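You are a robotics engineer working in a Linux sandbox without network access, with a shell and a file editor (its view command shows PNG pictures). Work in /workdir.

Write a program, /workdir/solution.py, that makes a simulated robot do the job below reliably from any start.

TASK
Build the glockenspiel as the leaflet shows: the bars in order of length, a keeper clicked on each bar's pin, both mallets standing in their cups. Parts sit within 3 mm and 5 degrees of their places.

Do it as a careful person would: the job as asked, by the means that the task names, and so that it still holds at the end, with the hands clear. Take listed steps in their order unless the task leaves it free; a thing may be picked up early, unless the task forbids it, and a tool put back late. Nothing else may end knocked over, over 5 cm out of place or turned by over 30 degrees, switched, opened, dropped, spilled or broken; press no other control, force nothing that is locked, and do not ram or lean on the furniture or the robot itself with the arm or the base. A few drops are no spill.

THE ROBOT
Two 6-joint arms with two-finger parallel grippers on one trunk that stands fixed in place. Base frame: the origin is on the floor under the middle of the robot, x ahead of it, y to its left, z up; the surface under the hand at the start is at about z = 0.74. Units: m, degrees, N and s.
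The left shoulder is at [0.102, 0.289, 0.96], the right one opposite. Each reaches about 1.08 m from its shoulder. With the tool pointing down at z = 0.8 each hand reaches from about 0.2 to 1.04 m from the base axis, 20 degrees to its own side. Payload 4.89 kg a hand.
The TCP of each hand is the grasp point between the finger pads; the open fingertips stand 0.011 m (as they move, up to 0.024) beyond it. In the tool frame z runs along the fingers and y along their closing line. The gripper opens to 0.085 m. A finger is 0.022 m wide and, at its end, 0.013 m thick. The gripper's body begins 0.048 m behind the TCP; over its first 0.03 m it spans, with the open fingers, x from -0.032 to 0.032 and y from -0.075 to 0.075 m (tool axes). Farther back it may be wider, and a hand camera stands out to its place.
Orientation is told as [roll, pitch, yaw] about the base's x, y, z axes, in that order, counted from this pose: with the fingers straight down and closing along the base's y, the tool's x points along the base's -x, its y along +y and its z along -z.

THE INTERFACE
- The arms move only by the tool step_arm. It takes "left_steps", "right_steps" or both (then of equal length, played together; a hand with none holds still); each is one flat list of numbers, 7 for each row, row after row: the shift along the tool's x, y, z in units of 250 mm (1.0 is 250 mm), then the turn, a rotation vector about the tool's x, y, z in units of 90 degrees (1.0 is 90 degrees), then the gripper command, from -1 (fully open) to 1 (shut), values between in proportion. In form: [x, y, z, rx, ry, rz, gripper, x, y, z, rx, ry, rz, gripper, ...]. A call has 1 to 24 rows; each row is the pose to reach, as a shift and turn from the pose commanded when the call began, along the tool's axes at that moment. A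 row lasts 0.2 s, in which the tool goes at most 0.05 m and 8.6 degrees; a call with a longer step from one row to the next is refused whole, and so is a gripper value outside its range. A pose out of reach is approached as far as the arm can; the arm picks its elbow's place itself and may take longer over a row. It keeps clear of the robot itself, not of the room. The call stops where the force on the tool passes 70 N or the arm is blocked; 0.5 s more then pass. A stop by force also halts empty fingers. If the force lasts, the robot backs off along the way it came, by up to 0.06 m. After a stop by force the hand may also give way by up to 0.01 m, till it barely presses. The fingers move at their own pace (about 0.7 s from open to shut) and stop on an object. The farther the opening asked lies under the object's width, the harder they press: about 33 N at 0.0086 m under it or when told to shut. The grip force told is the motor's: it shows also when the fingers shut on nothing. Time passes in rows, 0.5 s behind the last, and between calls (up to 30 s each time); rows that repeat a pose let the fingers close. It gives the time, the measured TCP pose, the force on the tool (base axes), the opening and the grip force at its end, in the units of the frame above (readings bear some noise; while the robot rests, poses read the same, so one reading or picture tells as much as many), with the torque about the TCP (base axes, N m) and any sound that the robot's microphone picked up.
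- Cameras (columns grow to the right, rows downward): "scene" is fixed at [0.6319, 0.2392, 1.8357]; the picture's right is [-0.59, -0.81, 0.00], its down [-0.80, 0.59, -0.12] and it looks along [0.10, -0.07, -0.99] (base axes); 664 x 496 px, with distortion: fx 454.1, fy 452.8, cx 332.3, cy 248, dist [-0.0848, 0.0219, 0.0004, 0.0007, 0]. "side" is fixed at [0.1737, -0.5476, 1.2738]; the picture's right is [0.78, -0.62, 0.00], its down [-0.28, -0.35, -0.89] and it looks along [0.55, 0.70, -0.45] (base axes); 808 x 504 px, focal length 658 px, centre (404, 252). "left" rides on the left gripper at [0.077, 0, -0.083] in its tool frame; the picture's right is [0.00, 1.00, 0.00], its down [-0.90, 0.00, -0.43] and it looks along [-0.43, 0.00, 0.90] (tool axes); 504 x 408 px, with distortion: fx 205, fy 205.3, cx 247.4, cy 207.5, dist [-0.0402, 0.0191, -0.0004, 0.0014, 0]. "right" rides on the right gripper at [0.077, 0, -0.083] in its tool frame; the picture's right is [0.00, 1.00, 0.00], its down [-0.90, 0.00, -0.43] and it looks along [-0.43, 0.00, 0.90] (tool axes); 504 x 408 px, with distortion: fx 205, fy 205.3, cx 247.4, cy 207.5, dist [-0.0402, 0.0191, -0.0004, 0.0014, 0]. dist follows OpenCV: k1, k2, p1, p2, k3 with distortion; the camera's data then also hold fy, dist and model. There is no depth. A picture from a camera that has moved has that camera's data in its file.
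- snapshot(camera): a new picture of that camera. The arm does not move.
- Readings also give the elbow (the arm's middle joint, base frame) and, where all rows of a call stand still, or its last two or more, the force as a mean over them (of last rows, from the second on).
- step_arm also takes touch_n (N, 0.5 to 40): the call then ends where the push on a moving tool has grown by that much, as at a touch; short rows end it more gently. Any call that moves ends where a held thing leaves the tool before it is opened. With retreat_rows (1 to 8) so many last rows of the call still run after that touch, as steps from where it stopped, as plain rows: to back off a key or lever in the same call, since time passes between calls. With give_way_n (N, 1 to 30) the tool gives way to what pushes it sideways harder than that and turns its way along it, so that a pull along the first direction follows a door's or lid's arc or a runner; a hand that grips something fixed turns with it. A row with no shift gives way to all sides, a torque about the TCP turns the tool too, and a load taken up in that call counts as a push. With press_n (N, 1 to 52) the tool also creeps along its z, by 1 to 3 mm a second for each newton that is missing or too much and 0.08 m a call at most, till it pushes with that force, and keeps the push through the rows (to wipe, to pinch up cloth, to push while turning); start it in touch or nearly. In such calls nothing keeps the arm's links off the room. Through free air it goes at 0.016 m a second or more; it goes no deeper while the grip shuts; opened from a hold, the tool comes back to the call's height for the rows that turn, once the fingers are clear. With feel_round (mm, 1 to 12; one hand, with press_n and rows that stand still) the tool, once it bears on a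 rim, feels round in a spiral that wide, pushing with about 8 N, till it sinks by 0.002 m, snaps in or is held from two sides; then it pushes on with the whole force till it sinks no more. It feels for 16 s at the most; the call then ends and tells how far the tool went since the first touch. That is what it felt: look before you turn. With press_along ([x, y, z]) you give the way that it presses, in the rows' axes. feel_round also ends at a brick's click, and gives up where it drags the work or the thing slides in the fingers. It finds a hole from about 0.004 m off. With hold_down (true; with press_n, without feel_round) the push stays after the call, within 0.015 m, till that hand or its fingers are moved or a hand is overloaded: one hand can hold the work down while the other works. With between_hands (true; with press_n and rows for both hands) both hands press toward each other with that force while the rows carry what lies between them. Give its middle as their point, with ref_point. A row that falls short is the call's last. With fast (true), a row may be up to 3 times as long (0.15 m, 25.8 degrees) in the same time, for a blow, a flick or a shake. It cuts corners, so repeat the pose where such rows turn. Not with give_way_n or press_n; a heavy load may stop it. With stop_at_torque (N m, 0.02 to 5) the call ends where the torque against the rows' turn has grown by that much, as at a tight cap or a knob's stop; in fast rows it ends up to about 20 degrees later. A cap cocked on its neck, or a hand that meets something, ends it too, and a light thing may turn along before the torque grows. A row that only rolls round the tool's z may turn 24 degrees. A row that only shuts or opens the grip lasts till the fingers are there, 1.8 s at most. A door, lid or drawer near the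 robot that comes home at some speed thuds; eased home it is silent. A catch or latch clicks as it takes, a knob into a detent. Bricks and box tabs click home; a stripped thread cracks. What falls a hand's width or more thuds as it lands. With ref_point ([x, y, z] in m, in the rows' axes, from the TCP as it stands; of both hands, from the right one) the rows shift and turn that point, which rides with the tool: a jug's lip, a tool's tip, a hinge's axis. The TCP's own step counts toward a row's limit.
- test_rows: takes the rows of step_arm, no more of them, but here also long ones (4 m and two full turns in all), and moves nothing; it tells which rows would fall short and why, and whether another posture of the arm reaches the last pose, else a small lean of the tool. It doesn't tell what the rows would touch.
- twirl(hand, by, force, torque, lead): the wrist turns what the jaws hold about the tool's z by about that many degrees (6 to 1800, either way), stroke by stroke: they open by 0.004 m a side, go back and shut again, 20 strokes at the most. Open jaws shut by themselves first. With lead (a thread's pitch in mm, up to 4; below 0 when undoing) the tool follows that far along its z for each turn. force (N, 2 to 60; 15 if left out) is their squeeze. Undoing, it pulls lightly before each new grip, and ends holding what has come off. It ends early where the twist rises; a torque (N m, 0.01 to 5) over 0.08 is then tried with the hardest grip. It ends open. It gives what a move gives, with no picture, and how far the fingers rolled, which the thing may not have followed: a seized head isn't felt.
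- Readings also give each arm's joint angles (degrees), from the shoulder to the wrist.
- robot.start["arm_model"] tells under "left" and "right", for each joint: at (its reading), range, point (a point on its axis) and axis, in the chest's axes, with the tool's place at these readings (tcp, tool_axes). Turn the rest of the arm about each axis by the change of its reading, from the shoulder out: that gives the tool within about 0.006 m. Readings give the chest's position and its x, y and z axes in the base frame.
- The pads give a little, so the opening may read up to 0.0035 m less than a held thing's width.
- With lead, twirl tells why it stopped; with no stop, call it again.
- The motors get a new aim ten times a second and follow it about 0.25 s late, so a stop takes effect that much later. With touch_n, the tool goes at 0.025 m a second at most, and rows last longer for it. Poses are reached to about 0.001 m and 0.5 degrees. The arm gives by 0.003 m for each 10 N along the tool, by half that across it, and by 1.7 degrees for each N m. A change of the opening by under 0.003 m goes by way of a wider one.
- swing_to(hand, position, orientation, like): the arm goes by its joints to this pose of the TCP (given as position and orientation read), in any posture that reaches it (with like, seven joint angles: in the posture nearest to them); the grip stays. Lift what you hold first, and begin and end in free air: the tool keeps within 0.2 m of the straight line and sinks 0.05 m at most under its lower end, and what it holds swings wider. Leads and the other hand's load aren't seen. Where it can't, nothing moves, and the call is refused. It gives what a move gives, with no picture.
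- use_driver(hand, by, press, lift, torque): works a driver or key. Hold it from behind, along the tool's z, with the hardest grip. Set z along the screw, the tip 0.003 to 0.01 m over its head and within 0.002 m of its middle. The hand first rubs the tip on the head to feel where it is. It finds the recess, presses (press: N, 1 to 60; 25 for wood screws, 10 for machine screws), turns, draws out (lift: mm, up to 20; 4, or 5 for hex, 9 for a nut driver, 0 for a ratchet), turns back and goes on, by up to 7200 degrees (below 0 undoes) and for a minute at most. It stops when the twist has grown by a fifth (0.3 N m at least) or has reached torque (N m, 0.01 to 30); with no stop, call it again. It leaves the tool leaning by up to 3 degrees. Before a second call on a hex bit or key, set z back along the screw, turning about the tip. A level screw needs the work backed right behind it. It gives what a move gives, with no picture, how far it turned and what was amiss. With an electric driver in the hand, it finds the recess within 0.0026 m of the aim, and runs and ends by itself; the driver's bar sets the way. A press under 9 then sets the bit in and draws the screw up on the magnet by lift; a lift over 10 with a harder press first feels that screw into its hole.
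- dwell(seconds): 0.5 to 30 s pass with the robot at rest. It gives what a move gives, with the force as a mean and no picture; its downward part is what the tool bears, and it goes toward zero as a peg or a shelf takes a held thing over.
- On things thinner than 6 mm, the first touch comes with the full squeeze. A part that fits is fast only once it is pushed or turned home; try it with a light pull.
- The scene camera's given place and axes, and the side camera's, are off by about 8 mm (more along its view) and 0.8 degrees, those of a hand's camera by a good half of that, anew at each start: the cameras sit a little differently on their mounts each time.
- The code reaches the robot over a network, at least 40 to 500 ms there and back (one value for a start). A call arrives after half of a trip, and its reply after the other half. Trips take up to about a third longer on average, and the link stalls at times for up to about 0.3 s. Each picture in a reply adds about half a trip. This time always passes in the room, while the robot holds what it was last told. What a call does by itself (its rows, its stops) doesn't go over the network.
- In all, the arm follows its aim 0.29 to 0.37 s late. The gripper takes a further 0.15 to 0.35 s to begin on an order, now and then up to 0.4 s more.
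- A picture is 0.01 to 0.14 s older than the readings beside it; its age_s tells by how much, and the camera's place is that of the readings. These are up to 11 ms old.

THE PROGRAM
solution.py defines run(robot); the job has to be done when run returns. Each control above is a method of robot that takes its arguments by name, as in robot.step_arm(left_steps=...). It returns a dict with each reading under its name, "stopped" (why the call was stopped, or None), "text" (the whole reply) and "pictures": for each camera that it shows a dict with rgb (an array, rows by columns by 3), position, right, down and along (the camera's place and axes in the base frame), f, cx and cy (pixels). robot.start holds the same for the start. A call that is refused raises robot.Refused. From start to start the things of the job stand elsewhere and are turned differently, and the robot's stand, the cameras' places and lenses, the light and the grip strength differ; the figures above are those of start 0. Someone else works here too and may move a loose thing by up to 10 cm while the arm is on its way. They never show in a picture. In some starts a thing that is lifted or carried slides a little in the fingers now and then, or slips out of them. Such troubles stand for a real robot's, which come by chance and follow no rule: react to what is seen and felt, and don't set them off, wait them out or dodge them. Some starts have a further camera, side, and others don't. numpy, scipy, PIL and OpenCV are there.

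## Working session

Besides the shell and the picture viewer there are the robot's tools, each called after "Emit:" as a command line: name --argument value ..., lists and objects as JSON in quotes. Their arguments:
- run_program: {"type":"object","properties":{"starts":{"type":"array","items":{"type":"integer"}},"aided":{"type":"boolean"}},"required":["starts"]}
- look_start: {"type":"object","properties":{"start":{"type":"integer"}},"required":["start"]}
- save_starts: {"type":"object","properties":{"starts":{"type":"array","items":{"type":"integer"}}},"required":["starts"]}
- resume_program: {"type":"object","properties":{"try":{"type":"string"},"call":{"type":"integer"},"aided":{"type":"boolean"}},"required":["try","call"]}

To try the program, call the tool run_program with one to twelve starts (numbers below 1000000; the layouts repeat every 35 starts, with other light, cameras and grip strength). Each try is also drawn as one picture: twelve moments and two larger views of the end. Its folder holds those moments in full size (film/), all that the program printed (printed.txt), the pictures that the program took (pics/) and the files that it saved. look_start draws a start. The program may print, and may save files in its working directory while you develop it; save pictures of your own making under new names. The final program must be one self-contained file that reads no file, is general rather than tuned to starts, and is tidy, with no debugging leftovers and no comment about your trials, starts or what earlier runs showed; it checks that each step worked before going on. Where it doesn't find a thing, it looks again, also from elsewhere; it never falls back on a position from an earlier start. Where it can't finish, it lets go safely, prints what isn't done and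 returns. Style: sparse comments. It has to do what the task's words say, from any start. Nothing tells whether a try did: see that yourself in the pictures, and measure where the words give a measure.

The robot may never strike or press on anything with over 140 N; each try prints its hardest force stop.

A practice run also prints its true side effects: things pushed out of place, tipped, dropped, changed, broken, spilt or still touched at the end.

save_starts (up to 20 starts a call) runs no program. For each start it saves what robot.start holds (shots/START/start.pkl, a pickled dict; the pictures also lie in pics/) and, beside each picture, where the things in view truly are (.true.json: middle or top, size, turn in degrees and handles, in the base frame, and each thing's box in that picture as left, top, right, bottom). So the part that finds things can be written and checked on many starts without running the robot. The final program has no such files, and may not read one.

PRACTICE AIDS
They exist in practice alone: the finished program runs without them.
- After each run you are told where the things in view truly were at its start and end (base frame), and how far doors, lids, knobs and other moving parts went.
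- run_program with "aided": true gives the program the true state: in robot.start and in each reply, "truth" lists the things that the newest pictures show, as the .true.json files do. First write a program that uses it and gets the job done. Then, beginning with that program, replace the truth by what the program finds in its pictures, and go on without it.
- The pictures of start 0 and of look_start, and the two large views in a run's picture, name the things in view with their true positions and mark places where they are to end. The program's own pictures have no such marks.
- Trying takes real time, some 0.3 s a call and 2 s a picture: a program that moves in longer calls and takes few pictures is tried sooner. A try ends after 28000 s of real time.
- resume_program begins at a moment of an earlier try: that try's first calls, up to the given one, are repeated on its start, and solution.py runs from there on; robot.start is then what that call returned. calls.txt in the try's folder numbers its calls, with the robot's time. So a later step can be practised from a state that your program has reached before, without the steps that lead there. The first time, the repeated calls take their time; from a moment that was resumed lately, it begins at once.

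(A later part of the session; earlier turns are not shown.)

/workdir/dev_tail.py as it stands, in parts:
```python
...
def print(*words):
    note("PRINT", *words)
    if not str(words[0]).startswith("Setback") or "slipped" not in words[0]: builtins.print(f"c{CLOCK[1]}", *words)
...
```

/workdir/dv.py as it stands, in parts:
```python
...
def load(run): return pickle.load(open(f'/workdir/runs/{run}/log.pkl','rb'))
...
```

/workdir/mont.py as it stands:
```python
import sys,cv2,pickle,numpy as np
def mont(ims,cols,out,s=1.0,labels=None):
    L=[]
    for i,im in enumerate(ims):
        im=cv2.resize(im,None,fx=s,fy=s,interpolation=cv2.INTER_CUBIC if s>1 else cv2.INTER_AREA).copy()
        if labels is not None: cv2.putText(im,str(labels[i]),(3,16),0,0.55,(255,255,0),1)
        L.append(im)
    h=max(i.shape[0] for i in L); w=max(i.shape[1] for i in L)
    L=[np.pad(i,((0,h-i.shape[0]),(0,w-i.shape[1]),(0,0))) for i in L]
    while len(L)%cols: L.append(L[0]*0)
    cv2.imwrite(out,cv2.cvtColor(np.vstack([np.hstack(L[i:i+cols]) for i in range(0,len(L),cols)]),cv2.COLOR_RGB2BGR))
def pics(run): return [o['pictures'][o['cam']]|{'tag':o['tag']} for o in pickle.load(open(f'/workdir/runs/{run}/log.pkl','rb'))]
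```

View /workdir/my/m.png

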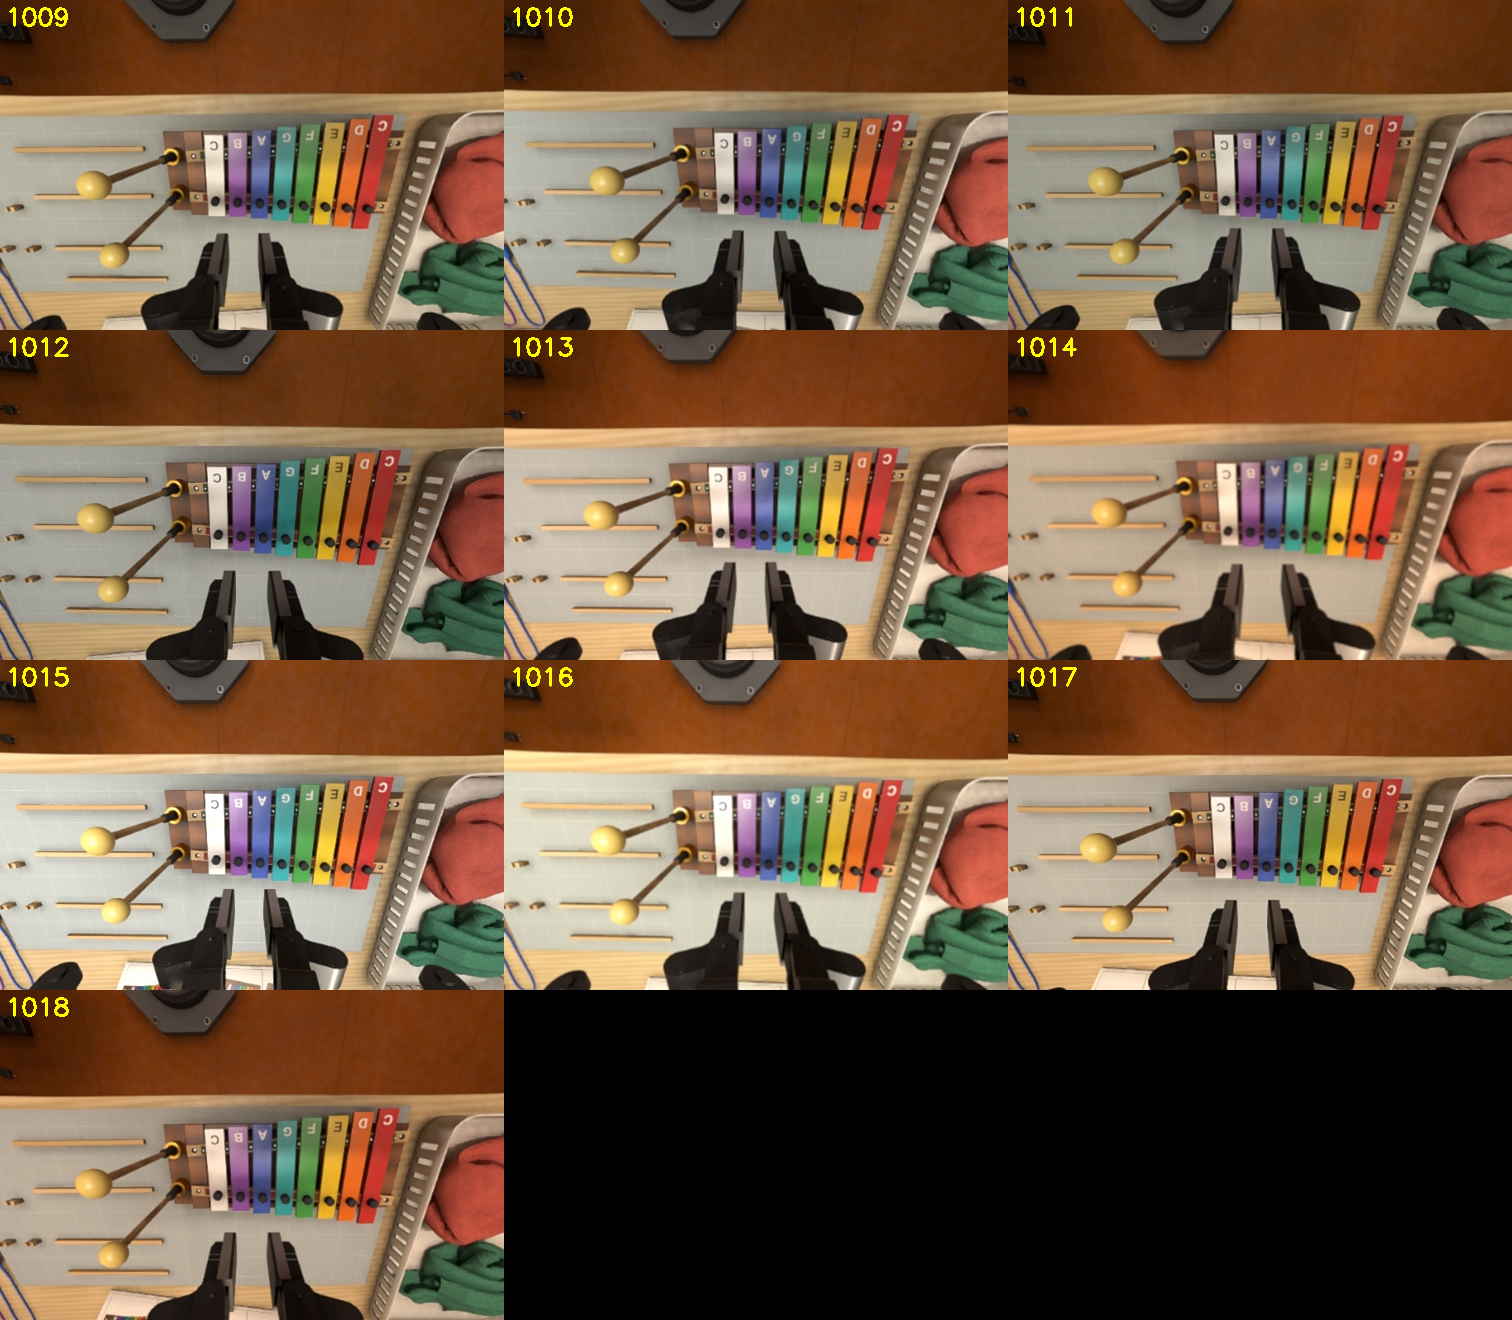

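Emit:
run_program --starts '[1019,1020,1021,1022,1023,1024,1025,1026,1027,1028,1029,1030]'

```text
start 1019: the program ran to its end; ended at 862 s after 422 calls; force stops 0; side effects: none; picture: runs/041_start1019/film.png
truly, at the start (base frame, m): glockenspiel frame middle [0.655, 0.171, 0.772], turned -90.0 degrees; red felt rail middle [0.767, 0.147, 0.767], turned 82.0 degrees; green felt rail middle [0.833, 0.175, 0.762], turned -90.0 degrees; red note bar middle [0.66, -0.179, 0.764], turned -90.0 degrees; orange note bar middle [0.66, -0.065, 0.764], turned -90.0 degrees; yellow note bar middle [0.66, -0.236, 0.764], turned -90.0 degrees; green note bar middle [0.66, -0.122, 0.764], turned -90.0 degrees; teal note bar middle [0.838, -0.122, 0.764], turned -90.0 degrees; blue note bar middle [0.838, -0.236, 0.764], turned -90.0 degrees; purple note bar middle [0.838, -0.065, 0.764], turned -90.0 degrees; white note bar middle [0.838, -0.179, 0.764], turned -90.0 degrees; mallet middle [0.741, -0.297, 0.767], turned -90.0 degrees; mallet middle [0.741, -0.347, 0.767], turned -90.0 degrees; bar keeper middle [0.902, 0.112, 0.758], turned -151.0 degrees; bar keeper middle [0.964, 0.359, 0.746], turned 107.0 degrees; bar keeper middle [1.002, 0.25, 0.746], turned 5.0 degrees
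truly, at the end (base frame, m): glockenspiel frame middle [0.655, 0.171, 0.772], turned -90.0 degrees; red felt rail middle [0.695, 0.189, 0.797], turned 87.0 degrees; green felt rail middle [0.615, 0.189, 0.792], turned -86.0 degrees; red note bar middle [0.656, 0.305, 0.799], turned -90.0 degrees; orange note bar middle [0.656, 0.271, 0.799], turned -90.0 degrees; yellow note bar middle [0.656, 0.239, 0.799], turned -90.0 degrees; green note bar middle [0.655, 0.206, 0.799], turned -90.0 degrees; teal note bar middle [0.655, 0.174, 0.799], turned -90.0 degrees; blue note bar middle [0.655, 0.14, 0.799], turned -89.0 degrees; purple note bar middle [0.654, 0.107, 0.799], turned -90.0 degrees; white note bar middle [0.656, 0.074, 0.799], turned -90.0 degrees; mallet middle [0.685, 0.009, 0.862], turned -65.0 degrees; mallet middle [0.625, 0.008, 0.862], turned -65.0 degrees; bar keeper middle [0.702, 0.305, 0.81], turned -58.0 degrees; bar keeper middle [0.688, 0.074, 0.81], turned 122.0 degrees; bar keeper middle [0.69, 0.107, 0.81], turned 110.0 degrees
The glockenspiel is built.

start 1020: the program ran to its end; ended at 660 s after 381 calls; force stops 0; side effects: none; picture: runs/041_start1020/film.png
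truly, at the start (base frame, m): glockenspiel frame middle [0.655, 0.221, 0.772], turned -90.0 degrees; red felt rail middle [0.78, 0.225, 0.767], turned -90.0 degrees; green felt rail middle [0.833, 0.225, 0.762], turned -90.0 degrees; red note bar middle [0.66, -0.129, 0.764], turned -90.0 degrees; orange note bar middle [0.66, -0.015, 0.764], turned -90.0 degrees; yellow note bar middle [0.66, -0.186, 0.764], turned -90.0 degrees; green note bar middle [0.66, -0.072, 0.764], turned -90.0 degrees; teal note bar middle [0.838, -0.072, 0.764], turned -90.0 degrees; blue note bar middle [0.838, -0.186, 0.764], turned -90.0 degrees; purple note bar middle [0.838, -0.015, 0.764], turned -90.0 degrees; white note bar middle [0.838, -0.129, 0.764], turned -90.0 degrees; mallet middle [0.741, -0.247, 0.767], turned -90.0 degrees; mallet middle [0.741, -0.297, 0.767], turned -90.0 degrees; bar keeper middle [0.958, 0.394, 0.746], turned -58.0 degrees; bar keeper middle [0.892, 0.385, 0.758], turned -78.0 degrees; bar keeper middle [1.015, 0.336, 0.746], turned -121.0 degrees
truly, at the end (base frame, m): glockenspiel frame middle [0.655, 0.221, 0.772], turned -90.0 degrees; red felt rail middle [0.695, 0.239, 0.797], turned -94.0 degrees; green felt rail middle [0.616, 0.24, 0.792], turned -87.0 degrees; red note bar middle [0.657, 0.355, 0.799], turned -90.0 degrees; orange note bar middle [0.657, 0.322, 0.799], turned -91.0 degrees; yellow note bar middle [0.656, 0.29, 0.799], turned -91.0 degrees; green note bar middle [0.655, 0.256, 0.799], turned -90.0 degrees; teal note bar middle [0.655, 0.223, 0.799], turned -90.0 degrees; blue note bar middle [0.656, 0.19, 0.799], turned -90.0 degrees; purple note bar middle [0.656, 0.157, 0.799], turned -90.0 degrees; white note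 bar middle [0.655, 0.125, 0.799], turned -90.0 degrees; mallet middle [0.685, 0.058, 0.862], turned -65.0 degrees; mallet middle [0.624, 0.059, 0.862], turned -66.0 degrees; bar keeper middle [0.69, 0.157, 0.81], turned -43.0 degrees; bar keeper middle [0.698, 0.289, 0.81], turned 27.0 degrees; bar keeper middle [0.692, 0.19, 0.81], turned -32.0 degrees
The glockenspiel is built.

start 1021: the program ran to its end; ended at 727 s after 379 calls; force stops 0; side effects: none; picture: runs/041_start1021/film.png
truly, at the start (base frame, m): glockenspiel frame middle [0.705, 0.271, 0.772], turned -90.0 degrees; red felt rail middle [0.83, 0.275, 0.767], turned -90.0 degrees; green felt rail middle [0.883, 0.275, 0.762], turned -90.0 degrees; red note bar middle [0.71, -0.079, 0.764], turned -90.0 degrees; orange note bar middle [0.71, 0.035, 0.764], turned -90.0 degrees; yellow note bar middle [0.71, -0.136, 0.764], turned -90.0 degrees; green note bar middle [0.71, -0.022, 0.764], turned -90.0 degrees; teal note bar middle [0.888, -0.022, 0.764], turned -90.0 degrees; blue note bar middle [0.888, -0.136, 0.764], turned -90.0 degrees; purple note bar middle [0.888, 0.035, 0.764], turned -90.0 degrees; white note bar middle [0.888, -0.079, 0.764], turned -90.0 degrees; mallet middle [0.791, -0.197, 0.767], turned -90.0 degrees; mallet middle [0.791, -0.247, 0.767], turned -90.0 degrees; bar keeper middle [0.942, 0.111, 0.758], turned -169.0 degrees; bar keeper middle [0.853, 0.461, 0.758], turned 175.0 degrees; bar keeper middle [0.98, 0.381, 0.746], turned -143.0 degrees
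truly, at the end (base frame, m): glockenspiel frame middle [0.705, 0.271, 0.772], turned -90.0 degrees; red felt rail middle [0.744, 0.289, 0.797], turned -93.0 degrees; green felt rail middle [0.665, 0.29, 0.792], turned -86.0 degrees; red note bar middle [0.705, 0.405, 0.799], turned -90.0 degrees; orange note bar middle [0.706, 0.372, 0.799], turned -90.0 degrees; yellow note bar middle [0.706, 0.338, 0.799], turned -90.0 degrees; green note bar middle [0.706, 0.306, 0.799], turned -90.0 degrees; teal note bar middle [0.706, 0.273, 0.799], turned -90.0 degrees; blue note bar middle [0.705, 0.241, 0.799], turned -90.0 degrees; purple note bar middle [0.704, 0.207, 0.799], turned -90.0 degrees; white note bar middle [0.704, 0.174, 0.799], turned -91.0 degrees; mallet middle [0.675, 0.109, 0.862], turned -40.0 degrees; mallet middle [0.735, 0.108, 0.862], turned -65.0 degrees; bar keeper middle [0.745, 0.306, 0.81], turned -66.0 degrees; bar keeper middle [0.739, 0.207, 0.81], turned -158.0 degrees; bar keeper middle [0.741, 0.24, 0.81], turned -52.0 degrees
Setback: the keeper is not where it was.
The glockenspiel is built.

start 1022: the program ran to its end; ended at 760 s after 388 calls; force stops 0; side effects: none; picture: runs/041_start1022/film.png
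truly, at the start (base frame, m): glockenspiel frame middle [0.705, 0.271, 0.772], turned -90.0 degrees; red felt rail middle [0.83, 0.275, 0.767], turned -90.0 degrees; green felt rail middle [0.883, 0.275, 0.762], turned -90.0 degrees; red note bar middle [0.71, -0.079, 0.764], turned -90.0 degrees; orange note bar middle [0.71, 0.035, 0.764], turned -90.0 degrees; yellow note bar middle [0.71, -0.136, 0.764], turned -90.0 degrees; green note bar middle [0.71, -0.022, 0.764], turned -90.0 degrees; teal note bar middle [0.888, -0.022, 0.764], turned -90.0 degrees; blue note bar middle [0.888, -0.136, 0.764], turned -90.0 degrees; purple note bar middle [0.888, 0.035, 0.764], turned -90.0 degrees; white note bar middle [0.888, -0.079, 0.764], turned -90.0 degrees; mallet middle [0.791, -0.197, 0.767], turned -90.0 degrees; mallet middle [0.791, -0.247, 0.767], turned -90.0 degrees; bar keeper middle [0.797, 0.312, 0.758], turned 83.0 degrees; bar keeper middle [0.978, 0.31, 0.746], turned 165.0 degrees; bar keeper middle [0.794, 0.164, 0.758], turned -40.0 degrees
truly, at the end (base frame, m): glockenspiel frame middle [0.705, 0.271, 0.772], turned -90.0 degrees; red felt rail middle [0.745, 0.289, 0.797], turned -93.0 degrees; green felt rail middle [0.665, 0.289, 0.792], turned -87.0 degrees; red note bar middle [0.705, 0.404, 0.799], turned -90.0 degrees; orange note bar middle [0.705, 0.371, 0.799], turned -90.0 degrees; yellow note bar middle [0.705, 0.338, 0.799], turned -90.0 degrees; green note bar middle [0.704, 0.306, 0.799], turned -90.0 degrees; teal note bar middle [0.705, 0.272, 0.799], turned -90.0 degrees; blue note bar middle [0.704, 0.24, 0.799], turned -90.0 degrees; purple note bar middle [0.704, 0.208, 0.799], turned -90.0 degrees; white note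 bar middle [0.705, 0.174, 0.799], turned -90.0 degrees; mallet middle [0.675, 0.109, 0.862], turned -40.0 degrees; mallet middle [0.735, 0.109, 0.862], turned -65.0 degrees; bar keeper middle [0.748, 0.339, 0.81], turned 172.0 degrees; bar keeper middle [0.744, 0.273, 0.81], turned -105.0 degrees; bar keeper middle [0.752, 0.405, 0.81], turned 53.0 degrees
Setback: the red bar slipped out.
Setback: the yellow bar slipped out.
The glockenspiel is built.

start 1023: the program ran to its end; ended at 727 s after 383 calls; force stops 0; side effects: none; picture: runs/041_start1023/film.png
truly, at the start (base frame, m): glockenspiel frame middle [0.705, 0.271, 0.772], turned -90.0 degrees; red felt rail middle [0.812, 0.262, 0.767], turned -84.0 degrees; green felt rail middle [0.883, 0.275, 0.762], turned -90.0 degrees; red note bar middle [0.71, -0.079, 0.764], turned -90.0 degrees; orange note bar middle [0.71, 0.035, 0.764], turned -90.0 degrees; yellow note bar middle [0.71, -0.136, 0.764], turned -90.0 degrees; green note bar middle [0.71, -0.022, 0.764], turned -90.0 degrees; teal note bar middle [0.888, -0.022, 0.764], turned -90.0 degrees; blue note bar middle [0.888, -0.136, 0.764], turned -90.0 degrees; purple note bar middle [0.888, 0.035, 0.764], turned -90.0 degrees; white note bar middle [0.888, -0.079, 0.764], turned -90.0 degrees; mallet middle [0.791, -0.197, 0.767], turned -90.0 degrees; mallet middle [0.791, -0.247, 0.767], turned -90.0 degrees; bar keeper middle [0.98, 0.419, 0.746], turned 98.0 degrees; bar keeper middle [0.835, 0.478, 0.746], turned -91.0 degrees; bar keeper middle [0.976, 0.061, 0.746], turned 129.0 degrees
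truly, at the end (base frame, m): glockenspiel frame middle [0.705, 0.271, 0.772], turned -90.0 degrees; red felt rail middle [0.745, 0.289, 0.797], turned -93.0 degrees; green felt rail middle [0.666, 0.29, 0.792], turned -87.0 degrees; red note bar middle [0.705, 0.405, 0.799], turned -90.0 degrees; orange note bar middle [0.704, 0.373, 0.799], turned -90.0 degrees; yellow note bar middle [0.705, 0.339, 0.799], turned -90.0 degrees; green note bar middle [0.704, 0.306, 0.799], turned -90.0 degrees; teal note bar middle [0.706, 0.273, 0.799], turned -91.0 degrees; blue note bar middle [0.705, 0.239, 0.799], turned -91.0 degrees; purple note bar middle [0.705, 0.207, 0.799], turned -91.0 degrees; white note bar middle [0.705, 0.174, 0.799], turned -91.0 degrees; mallet middle [0.675, 0.108, 0.862], turned -39.0 degrees; mallet middle [0.734, 0.109, 0.862], turned -67.0 degrees; bar keeper middle [0.744, 0.272, 0.81], turned -171.0 degrees; bar keeper middle [0.746, 0.305, 0.81], turned -90.0 degrees; bar keeper middle [0.748, 0.338, 0.81], turned -142.0 degrees
Setback: the green rail is not where it was.
The glockenspiel is built.

start 1024: the program ran to its end; ended at 880 s after 439 calls; force stops 0; side effects: none; picture: runs/041_start1024/film.png
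truly, at the start (base frame, m): glockenspiel frame middle [0.653, 0.269, 0.772], turned -90.0 degrees; red felt rail middle [0.778, 0.273, 0.767], turned -90.0 degrees; green felt rail middle [0.831, 0.274, 0.762], turned -90.0 degrees; red note bar middle [0.659, -0.081, 0.764], turned -90.0 degrees; orange note bar middle [0.658, 0.033, 0.764], turned -90.0 degrees; yellow note bar middle [0.659, -0.138, 0.764], turned -90.0 degrees; green note bar middle [0.658, -0.024, 0.764], turned -90.0 degrees; teal note bar middle [0.836, -0.023, 0.764], turned -90.0 degrees; blue note bar middle [0.837, -0.137, 0.764], turned -90.0 degrees; purple note bar middle [0.836, 0.034, 0.764], turned -90.0 degrees; white note bar middle [0.837, -0.08, 0.764], turned -90.0 degrees; mallet middle [0.74, -0.199, 0.767], turned -90.0 degrees; mallet middle [0.74, -0.249, 0.767], turned -90.0 degrees; bar keeper middle [0.964, 0.368, 0.746], turned 10.0 degrees; bar keeper middle [0.875, 0.464, 0.758], turned -42.0 degrees; bar keeper middle [0.941, 0.198, 0.746], turned -99.0 degrees
truly, at the end (base frame, m): glockenspiel frame middle [0.653, 0.269, 0.772], turned -90.0 degrees; red felt rail middle [0.692, 0.289, 0.797], turned -93.0 degrees; green felt rail middle [0.613, 0.288, 0.792], turned -87.0 degrees; red note bar middle [0.652, 0.404, 0.799], turned -90.0 degrees; orange note bar middle [0.652, 0.371, 0.799], turned -90.0 degrees; yellow note bar middle [0.652, 0.338, 0.799], turned -89.0 degrees; green note bar middle [0.652, 0.306, 0.799], turned -90.0 degrees; teal note bar middle [0.652, 0.273, 0.799], turned -90.0 degrees; blue note bar middle [0.652, 0.239, 0.799], turned -90.0 degrees; purple note bar middle [0.652, 0.206, 0.799], turned -89.0 degrees; white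 note bar middle [0.652, 0.173, 0.799], turned -89.0 degrees; mallet middle [0.623, 0.107, 0.862], turned -65.0 degrees; mallet middle [0.683, 0.107, 0.862], turned -64.0 degrees; bar keeper middle [0.691, 0.272, 0.81], turned 85.0 degrees; bar keeper middle [0.688, 0.206, 0.81], turned 123.0 degrees; bar keeper middle [0.693, 0.305, 0.81], turned -10.0 degrees
Setback: the green rail slipped out.
Setback: a keeper did not click.
Setback: a keeper did not click.
The glockenspiel is built.

start 1025: the program ran to its end; ended at 727 s after 381 calls; force stops 0; side effects: none; picture: runs/041_start1025/film.png
truly, at the start (base frame, m): glockenspiel frame middle [0.655, 0.171, 0.772], turned -90.0 degrees; red felt rail middle [0.78, 0.175, 0.767], turned -90.0 degrees; green felt rail middle [0.833, 0.175, 0.762], turned -90.0 degrees; red note bar middle [0.66, -0.179, 0.764], turned -90.0 degrees; orange note bar middle [0.66, -0.065, 0.764], turned -90.0 degrees; yellow note bar middle [0.66, -0.236, 0.764], turned -90.0 degrees; green note bar middle [0.66, -0.122, 0.764], turned -90.0 degrees; teal note bar middle [0.838, -0.122, 0.764], turned -90.0 degrees; blue note bar middle [0.838, -0.236, 0.764], turned -90.0 degrees; purple note bar middle [0.838, -0.065, 0.764], turned -90.0 degrees; white note bar middle [0.838, -0.179, 0.764], turned -90.0 degrees; mallet middle [0.741, -0.297, 0.767], turned -90.0 degrees; mallet middle [0.741, -0.347, 0.767], turned -90.0 degrees; bar keeper middle [0.878, 0.288, 0.758], turned 28.0 degrees; bar keeper middle [0.937, 0.114, 0.746], turned -52.0 degrees; bar keeper middle [1.003, 0.358, 0.746], turned -131.0 degrees
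truly, at the end (base frame, m): glockenspiel frame middle [0.655, 0.171, 0.772], turned -90.0 degrees; red felt rail middle [0.695, 0.189, 0.797], turned -93.0 degrees; green felt rail middle [0.616, 0.19, 0.792], turned -87.0 degrees; red note bar middle [0.656, 0.305, 0.799], turned -90.0 degrees; orange note bar middle [0.656, 0.272, 0.799], turned -90.0 degrees; yellow note bar middle [0.655, 0.239, 0.799], turned -91.0 degrees; green note bar middle [0.656, 0.206, 0.799], turned -90.0 degrees; teal note bar middle [0.655, 0.173, 0.799], turned -90.0 degrees; blue note bar middle [0.656, 0.14, 0.799], turned -91.0 degrees; purple note bar middle [0.654, 0.107, 0.799], turned -91.0 degrees; white note bar middle [0.654, 0.075, 0.799], turned -91.0 degrees; mallet middle [0.685, 0.008, 0.862], turned -64.0 degrees; mallet middle [0.625, 0.008, 0.862], turned -65.0 degrees; bar keeper middle [0.7, 0.271, 0.81], turned 119.0 degrees; bar keeper middle [0.702, 0.304, 0.81], turned 37.0 degrees; bar keeper middle [0.688, 0.073, 0.81], turned -102.0 degrees
The glockenspiel is built.

start 1026: the program ran to its end; ended at 708 s after 390 calls; force stops 0; side effects: none; picture: runs/041_start1026/film.png
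truly, at the start (base frame, m): glockenspiel frame middle [0.655, 0.271, 0.772], turned -90.0 degrees; red felt rail middle [0.78, 0.275, 0.767], turned -90.0 degrees; green felt rail middle [0.833, 0.275, 0.762], turned -90.0 degrees; red note bar middle [0.66, -0.079, 0.764], turned -90.0 degrees; orange note bar middle [0.66, 0.035, 0.764], turned -90.0 degrees; yellow note bar middle [0.66, -0.136, 0.764], turned -90.0 degrees; green note bar middle [0.66, -0.022, 0.764], turned -90.0 degrees; teal note bar middle [0.838, -0.022, 0.764], turned -90.0 degrees; blue note bar middle [0.838, -0.136, 0.764], turned -90.0 degrees; purple note bar middle [0.838, 0.035, 0.764], turned -90.0 degrees; white note bar middle [0.838, -0.079, 0.764], turned -90.0 degrees; mallet middle [0.741, -0.197, 0.767], turned -90.0 degrees; mallet middle [0.741, -0.247, 0.767], turned -90.0 degrees; bar keeper middle [0.986, 0.366, 0.746], turned -34.0 degrees; bar keeper middle [0.903, 0.152, 0.758], turned 168.0 degrees; bar keeper middle [0.932, -0.021, 0.746], turned 65.0 degrees
truly, at the end (base frame, m): glockenspiel frame middle [0.655, 0.271, 0.772], turned -90.0 degrees; red felt rail middle [0.695, 0.289, 0.797], turned -93.0 degrees; green felt rail middle [0.615, 0.29, 0.792], turned -87.0 degrees; red note bar middle [0.655, 0.405, 0.799], turned -91.0 degrees; orange note bar middle [0.654, 0.372, 0.799], turned -90.0 degrees; yellow note bar middle [0.655, 0.339, 0.799], turned -91.0 degrees; green note bar middle [0.654, 0.307, 0.799], turned -91.0 degrees; teal note bar middle [0.654, 0.273, 0.799], turned -91.0 degrees; blue note bar middle [0.654, 0.241, 0.799], turned -91.0 degrees; purple note bar middle [0.655, 0.207, 0.799], turned -91.0 degrees; white note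 bar middle [0.654, 0.174, 0.799], turned -90.0 degrees; mallet middle [0.625, 0.109, 0.862], turned -37.0 degrees; mallet middle [0.685, 0.108, 0.862], turned -65.0 degrees; bar keeper middle [0.69, 0.207, 0.81], turned 56.0 degrees; bar keeper middle [0.696, 0.306, 0.81], turned -102.0 degrees; bar keeper middle [0.692, 0.24, 0.81], turned 170.0 degrees
The glockenspiel is built.

start 1027: the program ran to its end; ended at 815 s after 442 calls; force stops 0; side effects: none; picture: runs/041_start1027/film.png
truly, at the start (base frame, m): glockenspiel frame middle [0.705, 0.371, 0.772], turned -90.0 degrees; red felt rail middle [0.83, 0.375, 0.767], turned -90.0 degrees; green felt rail middle [0.883, 0.375, 0.762], turned -90.0 degrees; red note bar middle [0.71, 0.021, 0.764], turned -90.0 degrees; orange note bar middle [0.71, 0.135, 0.764], turned -90.0 degrees; yellow note bar middle [0.71, -0.036, 0.764], turned -90.0 degrees; green note bar middle [0.71, 0.078, 0.764], turned -90.0 degrees; teal note bar middle [0.888, 0.078, 0.764], turned -90.0 degrees; blue note bar middle [0.888, -0.036, 0.764], turned -90.0 degrees; purple note bar middle [0.888, 0.135, 0.764], turned -90.0 degrees; white note bar middle [0.888, 0.021, 0.764], turned -90.0 degrees; mallet middle [0.791, -0.097, 0.767], turned -90.0 degrees; mallet middle [0.791, -0.147, 0.767], turned -90.0 degrees; bar keeper middle [0.958, 0.548, 0.758], turned 88.0 degrees; bar keeper middle [0.979, 0.249, 0.746], turned -69.0 degrees; bar keeper middle [0.953, 0.191, 0.758], turned 47.0 degrees
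truly, at the end (base frame, m): glockenspiel frame middle [0.705, 0.371, 0.772], turned -90.0 degrees; red felt rail middle [0.745, 0.389, 0.797], turned -94.0 degrees; green felt rail middle [0.665, 0.389, 0.792], turned -87.0 degrees; red note bar middle [0.706, 0.504, 0.799], turned -90.0 degrees; orange note bar middle [0.705, 0.472, 0.799], turned -90.0 degrees; yellow note bar middle [0.705, 0.439, 0.799], turned -90.0 degrees; green note bar middle [0.705, 0.405, 0.799], turned -90.0 degrees; teal note bar middle [0.704, 0.373, 0.799], turned -90.0 degrees; blue note bar middle [0.705, 0.34, 0.799], turned -90.0 degrees; purple note bar middle [0.704, 0.306, 0.799], turned -90.0 degrees; white note bar middle [0.704, 0.273, 0.799], turned -90.0 degrees; mallet middle [0.735, 0.208, 0.862], turned -91.0 degrees; mallet middle [0.676, 0.209, 0.862], turned -41.0 degrees; bar keeper middle [0.738, 0.274, 0.81], turned 177.0 degrees; bar keeper middle [0.748, 0.439, 0.81], turned 22.0 degrees; bar keeper middle [0.75, 0.472, 0.81], turned 138.0 degrees
The glockenspiel is built.

start 1028: the program ran to its end; ended at 842 s after 418 calls; force stops 0; side effects: none; picture: runs/041_start1028/film.png
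truly, at the start (base frame, m): glockenspiel frame middle [0.655, 0.271, 0.772], turned -90.0 degrees; red felt rail middle [0.78, 0.275, 0.767], turned -90.0 degrees; green felt rail middle [0.833, 0.275, 0.762], turned -90.0 degrees; red note bar middle [0.66, -0.079, 0.764], turned -90.0 degrees; orange note bar middle [0.66, 0.035, 0.764], turned -90.0 degrees; yellow note bar middle [0.66, -0.136, 0.764], turned -90.0 degrees; green note bar middle [0.66, -0.022, 0.764], turned -90.0 degrees; teal note bar middle [0.838, -0.022, 0.764], turned -90.0 degrees; blue note bar middle [0.838, -0.136, 0.764], turned -90.0 degrees; purple note bar middle [0.838, 0.035, 0.764], turned -90.0 degrees; white note bar middle [0.838, -0.079, 0.764], turned -90.0 degrees; mallet middle [0.741, -0.197, 0.767], turned -90.0 degrees; mallet middle [0.741, -0.247, 0.767], turned -90.0 degrees; bar keeper middle [0.891, 0.354, 0.758], turned 88.0 degrees; bar keeper middle [1.002, 0.336, 0.746], turned -173.0 degrees; bar keeper middle [0.952, 0.413, 0.746], turned -169.0 degrees
truly, at the end (base frame, m): glockenspiel frame middle [0.655, 0.271, 0.772], turned -90.0 degrees; red felt rail middle [0.695, 0.289, 0.797], turned -94.0 degrees; green felt rail middle [0.615, 0.29, 0.792], turned -87.0 degrees; red note bar middle [0.656, 0.406, 0.799], turned -90.0 degrees; orange note bar middle [0.656, 0.372, 0.799], turned -90.0 degrees; yellow note bar middle [0.656, 0.339, 0.799], turned -90.0 degrees; green note bar middle [0.656, 0.306, 0.799], turned -90.0 degrees; teal note bar middle [0.656, 0.273, 0.799], turned -90.0 degrees; blue note bar middle [0.656, 0.24, 0.799], turned -90.0 degrees; purple note bar middle [0.656, 0.206, 0.799], turned -91.0 degrees; white note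 bar middle [0.656, 0.174, 0.799], turned -91.0 degrees; mallet middle [0.685, 0.109, 0.862], turned -64.0 degrees; mallet middle [0.625, 0.108, 0.862], turned -40.0 degrees; bar keeper middle [0.7, 0.371, 0.81], turned 177.0 degrees; bar keeper middle [0.698, 0.338, 0.81], turned -69.0 degrees; bar keeper middle [0.694, 0.272, 0.81], turned -79.0 degrees
Setback: a keeper did not click.
The glockenspiel is built.

start 1029: the program ran to its end; ended at 1119 s after 518 calls; force stops 0; side effects: none; picture: runs/041_start1029/film.png
truly, at the start (base frame, m): glockenspiel frame middle [0.655, 0.271, 0.772], turned -90.0 degrees; red felt rail middle [0.78, 0.275, 0.767], turned -90.0 degrees; green felt rail middle [0.833, 0.275, 0.762], turned -90.0 degrees; red note bar middle [0.66, -0.079, 0.764], turned -90.0 degrees; orange note bar middle [0.66, 0.035, 0.764], turned -90.0 degrees; yellow note bar middle [0.66, -0.136, 0.764], turned -90.0 degrees; green note bar middle [0.66, -0.022, 0.764], turned -90.0 degrees; teal note bar middle [0.838, -0.022, 0.764], turned -90.0 degrees; blue note bar middle [0.838, -0.136, 0.764], turned -90.0 degrees; purple note bar middle [0.838, 0.035, 0.764], turned -90.0 degrees; white note bar middle [0.838, -0.079, 0.764], turned -90.0 degrees; mallet middle [0.741, -0.197, 0.767], turned -90.0 degrees; mallet middle [0.741, -0.247, 0.767], turned -90.0 degrees; bar keeper middle [0.751, 0.217, 0.758], turned 139.0 degrees; bar keeper middle [0.935, 0.19, 0.746], turned -105.0 degrees; bar keeper middle [0.899, 0.28, 0.758], turned -5.0 degrees
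truly, at the end (base frame, m): glockenspiel frame middle [0.647, 0.265, 0.772], turned -90.0 degrees; red felt rail middle [0.686, 0.284, 0.797], turned -93.0 degrees; green felt rail middle [0.606, 0.285, 0.792], turned -86.0 degrees; red note bar middle [0.647, 0.399, 0.799], turned -90.0 degrees; orange note bar middle [0.647, 0.366, 0.799], turned -90.0 degrees; yellow note bar middle [0.647, 0.335, 0.799], turned -91.0 degrees; green note bar middle [0.647, 0.301, 0.799], turned -90.0 degrees; teal note bar middle [0.647, 0.267, 0.799], turned -90.0 degrees; blue note bar middle [0.647, 0.235, 0.799], turned -91.0 degrees; purple note bar middle [0.647, 0.202, 0.799], turned -91.0 degrees; white note bar middle [0.647, 0.168, 0.799], turned -91.0 degrees; mallet middle [0.677, 0.103, 0.862], turned -64.0 degrees; mallet middle [0.617, 0.102, 0.862], turned -40.0 degrees; bar keeper middle [0.693, 0.399, 0.81], turned -124.0 degrees; bar keeper middle [0.687, 0.3, 0.81], turned -82.0 degrees; bar keeper middle [0.686, 0.267, 0.81], turned 83.0 degrees
Setback: the yellow bar slipped out.
Setback: a keeper did not click.
Setback: a keeper did not click.
The glockenspiel is built.

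start 1030: the program ran to its end; ended at 724 s after 393 calls; force stops 0; side effects: none; picture: runs/041_start1030/film.png
truly, at the start (base frame, m): glockenspiel frame middle [0.655, 0.321, 0.772], turned -90.0 degrees; red felt rail middle [0.78, 0.325, 0.767], turned -90.0 degrees; green felt rail middle [0.833, 0.325, 0.762], turned -90.0 degrees; red note bar middle [0.66, -0.029, 0.764], turned -90.0 degrees; orange note bar middle [0.66, 0.085, 0.764], turned -90.0 degrees; yellow note bar middle [0.66, -0.086, 0.764], turned -90.0 degrees; green note bar middle [0.66, 0.028, 0.764], turned -90.0 degrees; teal note bar middle [0.838, 0.028, 0.764], turned -90.0 degrees; blue note bar middle [0.838, -0.086, 0.764], turned -90.0 degrees; purple note bar middle [0.838, 0.085, 0.764], turned -90.0 degrees; white note bar middle [0.838, -0.029, 0.764], turned -90.0 degrees; mallet middle [0.741, -0.147, 0.767], turned -90.0 degrees; mallet middle [0.741, -0.197, 0.767], turned -90.0 degrees; bar keeper middle [0.926, 0.503, 0.746], turned -138.0 degrees; bar keeper middle [0.966, 0.486, 0.746], turned 11.0 degrees; bar keeper middle [0.941, 0.208, 0.746], turned -153.0 degrees
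truly, at the end (base frame, m): glockenspiel frame middle [0.655, 0.321, 0.772], turned -90.0 degrees; red felt rail middle [0.695, 0.34, 0.797], turned -93.0 degrees; green felt rail middle [0.615, 0.34, 0.792], turned -87.0 degrees; red note bar middle [0.655, 0.455, 0.799], turned -89.0 degrees; orange note bar middle [0.654, 0.423, 0.799], turned -90.0 degrees; yellow note bar middle [0.654, 0.39, 0.799], turned -90.0 degrees; green note bar middle [0.655, 0.356, 0.799], turned -90.0 degrees; teal note bar middle [0.655, 0.324, 0.799], turned -90.0 degrees; blue note bar middle [0.654, 0.291, 0.799], turned -90.0 degrees; purple note bar middle [0.654, 0.259, 0.799], turned -90.0 degrees; white note bar middle [0.655, 0.224, 0.799], turned -90.0 degrees; mallet middle [0.625, 0.158, 0.862], turned -64.0 degrees; mallet middle [0.685, 0.158, 0.862], turned -65.0 degrees; bar keeper middle [0.691, 0.257, 0.81], turned -50.0 degrees; bar keeper middle [0.689, 0.224, 0.81], turned 161.0 degrees; bar keeper middle [0.7, 0.422, 0.81], turned -63.0 degrees
Setback: the fingers missed the keeper.
The glockenspiel is built.
```

```bash
cd /workdir; python3 - <<'EOF'
import cv2,glob,numpy as np
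from mont import mont
ims=[]
for s in range(1019,1031):
    f=sorted(glob.glob(f'runs/041_start{s}/pics/*.png'),key=lambda f:int(f.split('/')[-1].split('_')[0]))
    im=cv2.imread(f[-2])[...,::-1][70:300,40:460].copy(); cv2.putText(im,str(s),(5,25),0,0.8,(255,255,0),2); ims.append(im)
mont(ims,3,'my/m.png',1)
EOF
cat runs/041_start1029/printed.txt; ls runs/041_start1029/film; ls runs/041_start1029/pics | grep png | sort -n | tr '\n' ' '; head -5 runs/041_start1029/calls.txt; cat runs/041_start1029/pics/$(ls runs/041_start1029/pics | grep json | sort -n | sed -n 60p)
```

```text
Setback: the yellow bar slipped out.
Setback: a keeper did not click.
Setback: a keeper did not click.
The glockenspiel is built.
00_0s.png
01_47s.png
02_77s.png
03_127s.png
04_204s.png
05_254s.png
06_355s.png
07_440s.png
08_625s.png
09_860s.png
10_961s.png
11_1119s.png
000_left.png 000_right.png 000_scene.png 000_side.png 003_right.png 006_right.png 008_right.png 011_right.png 013_right.png 016_right.png 018_right.png 022_right.png 026_left.png 029_left.png 031_left.png 034_left.png 036_left.png 039_left.png 041_left.png 044_left.png 047_left.png 050_left.png 057_left.png 065_left.png 067_left.png 075_left.png 086_left.png 088_left.png 090_left.png 093_left.png 095_left.png 097_left.png 100_left.png 102_left.png 104_left.png 107_left.png 115_left.png 120_left.png 123_left.png 129_left.png 137_left.png 139_left.png 147_left.png 150_left.png 153_left.png 157_right.png 159_right.png 161_right.png 165_left.png 173_left.png 179_left.png 181_left.png 188_left.png 194_left.png 197_left.png 203_left.png 208_left.png 212_right.png 218_right.png 220_right.png 226_right.png 228_right.png 234_right.png 241_right.png 243_right.png 249_right.png 256_right.png 259_left.png 261_left.png 263_left.png 266_left.png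 268_left.png 274_left.png 283_left.png 285_left.png 287_left.png 294_left.png 300_left.png 302_left.png 304_left.png 311_left.png 317_left.png 319_left.png 321_left.png 328_left.png 339_left.png 341_left.png 344_left.png 355_left.png 357_left.png 360_left.png 371_left.png 373_left.png 375_left.png 382_left.png 388_left.png 390_left.png 392_left.png 398_left.png 406_left.png 408_left.png 410_left.png 417_left.png 426_left.png 428_left.png 430_left.png 441_left.png 443_left.png 445_left.png 451_left.png 462_left.png 464_left.png 467_left.png 479_left.png 481_left.png 484_left.png 495_left.png 497_left.png 499_left.png 505_left.png 511_left.png 514_left.png 516_left.png 523_left.png 529_left.png 531_left.png 534_right.png 541_right.png 548_right.png 555_right.png 565_left.png 567_left.png 569_left.png 1 2.6 s step_arm
2 4.8 s step_arm
3 5.0 s snapshot
4 7.3 s step_arm
5 7.4 s snapshot
{"position": [0.5699, 0.2353, 0.9274], "right": [0.0073, 1.0, 0.0003], "down": [0.902, -0.0068, 0.4318], "along": [0.4317, -0.0029, -0.902], "f": 205.0, "cx": 247.4, "cy": 207.5, "fy": 205.3, "dist": [-0.0402, 0.0191, -0.0004, 0.0014, 0], "model": "radial", "age_s": 0.05}
```

View /workdir/my/m.png

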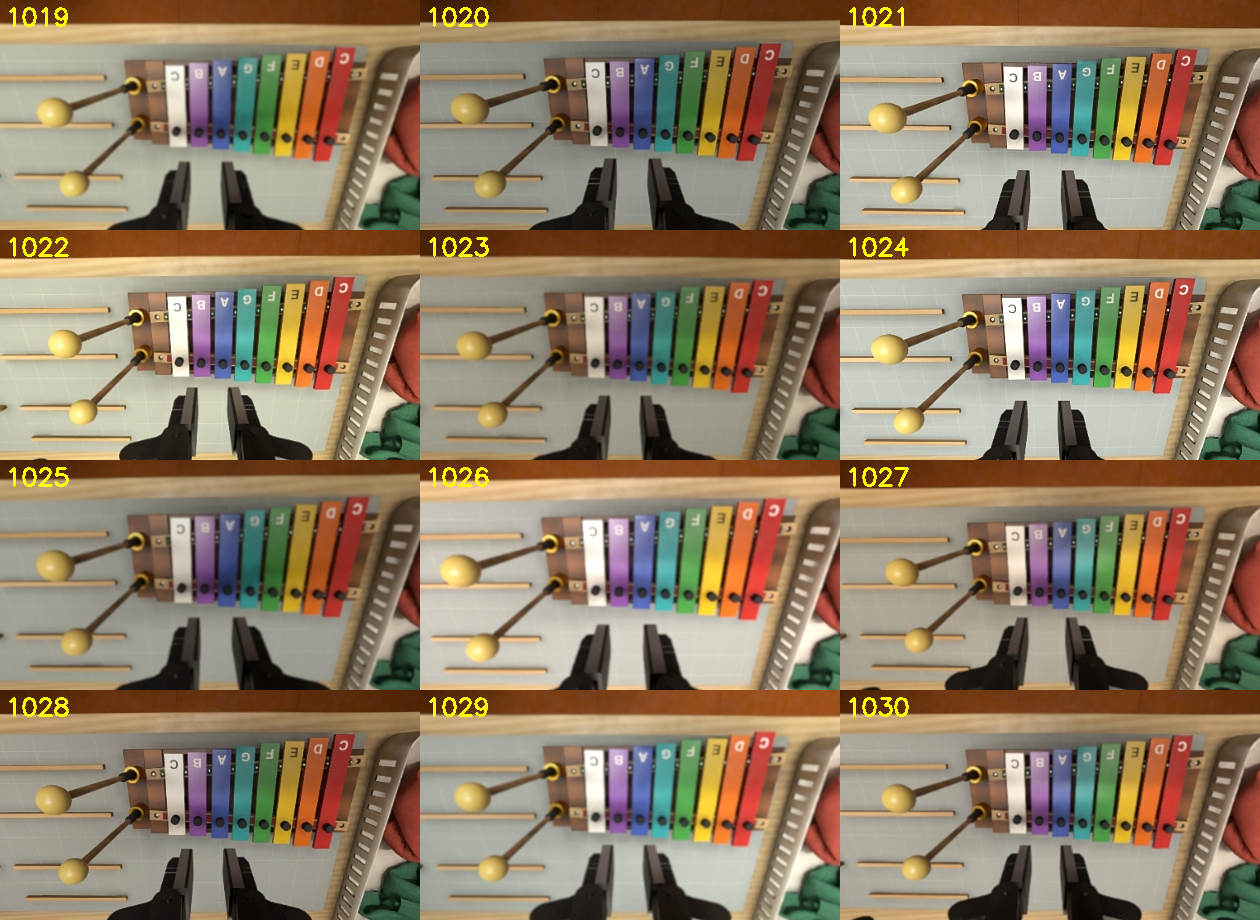

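```bash
cd /workdir && python3 - <<'EOF'
import cv2,glob,numpy as np,json
from mont import mont
ims=[]
for c in (57,65,67,75,86,123):
    im=cv2.imread(f'runs/041_start1029/pics/{c:03d}_left.png')[...,::-1].copy(); cv2.putText(im,str(c),(5,25),0,0.8,(255,255,0),2); ims.append(im)
    print(c,json.load(open(f'runs/041_start1029/pics/{c:03d}_left.json'))['position'])
mont(ims,3,'my/m.png',1)
EOF
sed -n '44,72p' runs/041_start1029/calls.txt | tr '\n' ';'
```

```text
57 [0.7016, 0.3902, 0.9234]
65 [0.5474, 0.3114, 0.9145]
67 [0.8332, 0.1712, 0.9052]
75 [0.621, 0.1866, 0.9227]
86 [0.6426, 0.2891, 0.9767]
123 [0.5825, 0.0339, 0.8977]
44 98.8 s step_arm;45 98.9 s snapshot;46 100.2 s step_arm;47 102.2 s step_arm;48 103.8 s step_arm;49 105.4 s step_arm;50 110.3 s step_arm;51 110.4 s snapshot;52 116.1 s step_arm;53 116.2 s snapshot;54 118.0 s step_arm;55 119.6 s step_arm;56 121.0 s step_arm;57 122.4 s step_arm;58 126.5 s step_arm;59 126.6 s snapshot;60 128.0 s step_arm;61 129.0 s step_arm;62 130.3 s step_arm;63 132.0 s step_arm;64 148.0 s step_arm;65 150.2 s step_arm;66 151.8 s step_arm;67 156.7 s step_arm;68 156.8 s snapshot;69 159.1 s step_arm;70 159.2 s snapshot;71 163.6 s step_arm;72 163.7 s snapshot;
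```

View /workdir/my/m.png

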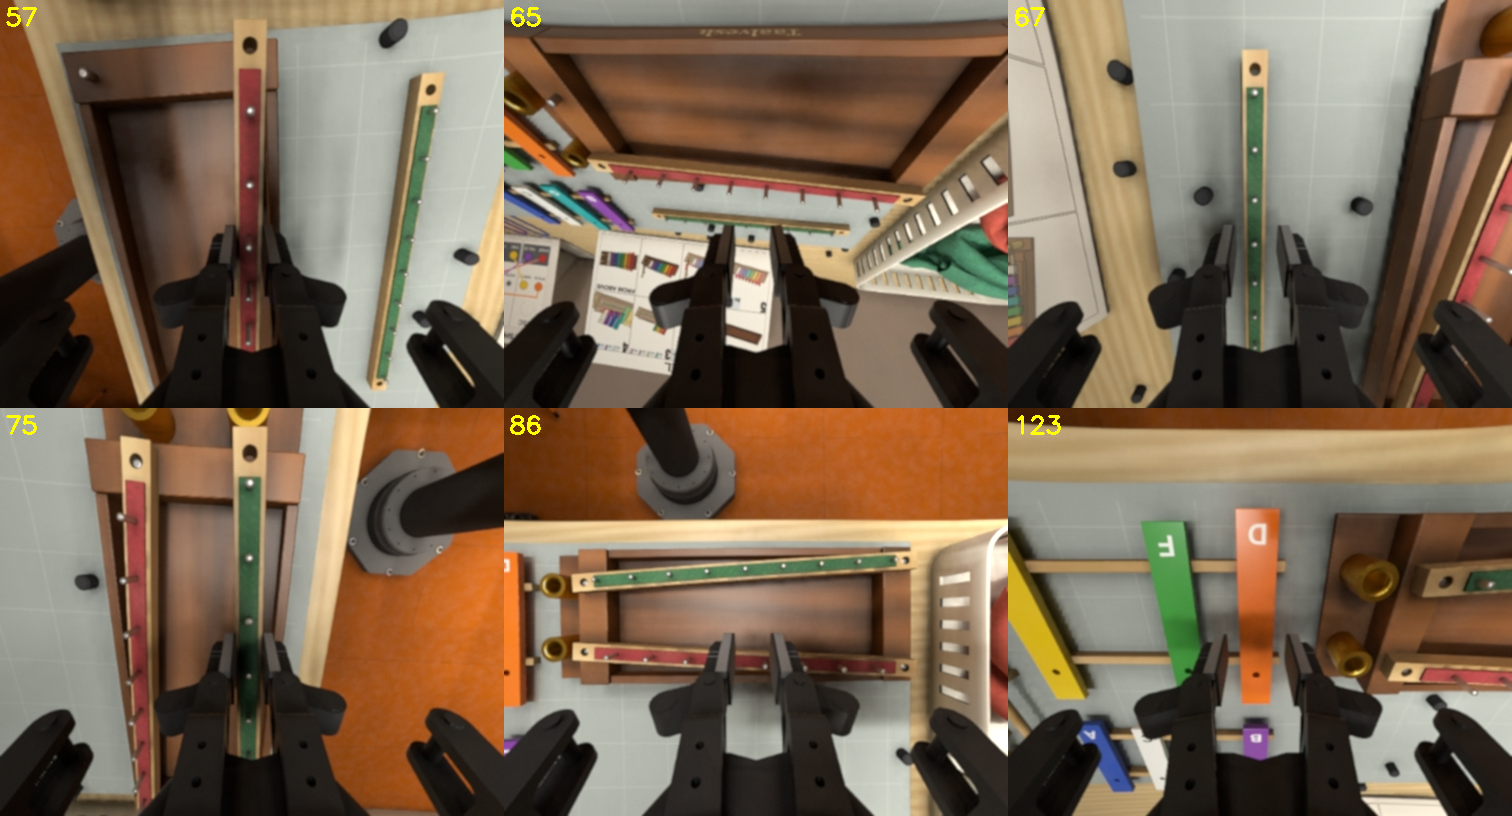

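```bash
cd /workdir && cmp solution.py final_a.py && python3 - <<'EOF'
import cv2,glob,numpy as np
from mont import mont
fs=sorted(glob.glob('runs/041_start1029/film/*.png')); ims=[cv2.imread(f)[...,::-1] for f in fs]; print(ims[0].shape)
h,w=ims[0].shape[:2]
out=[]
for i in (0,2,3,4,5,11):
    im=cv2.resize(ims[i][int(.42*h):int(.75*h),int(.15*w):int(.6*w)],None,fx=2,fy=2,interpolation=cv2.INTER_CUBIC).copy()
    cv2.putText(im,fs[i].split('/')[-1],(5,25),0,0.8,(255,255,0),2); out.append(im)
mont(out,2,'my/m.png',1)
EOF
```

```text
(400, 640, 3)
```

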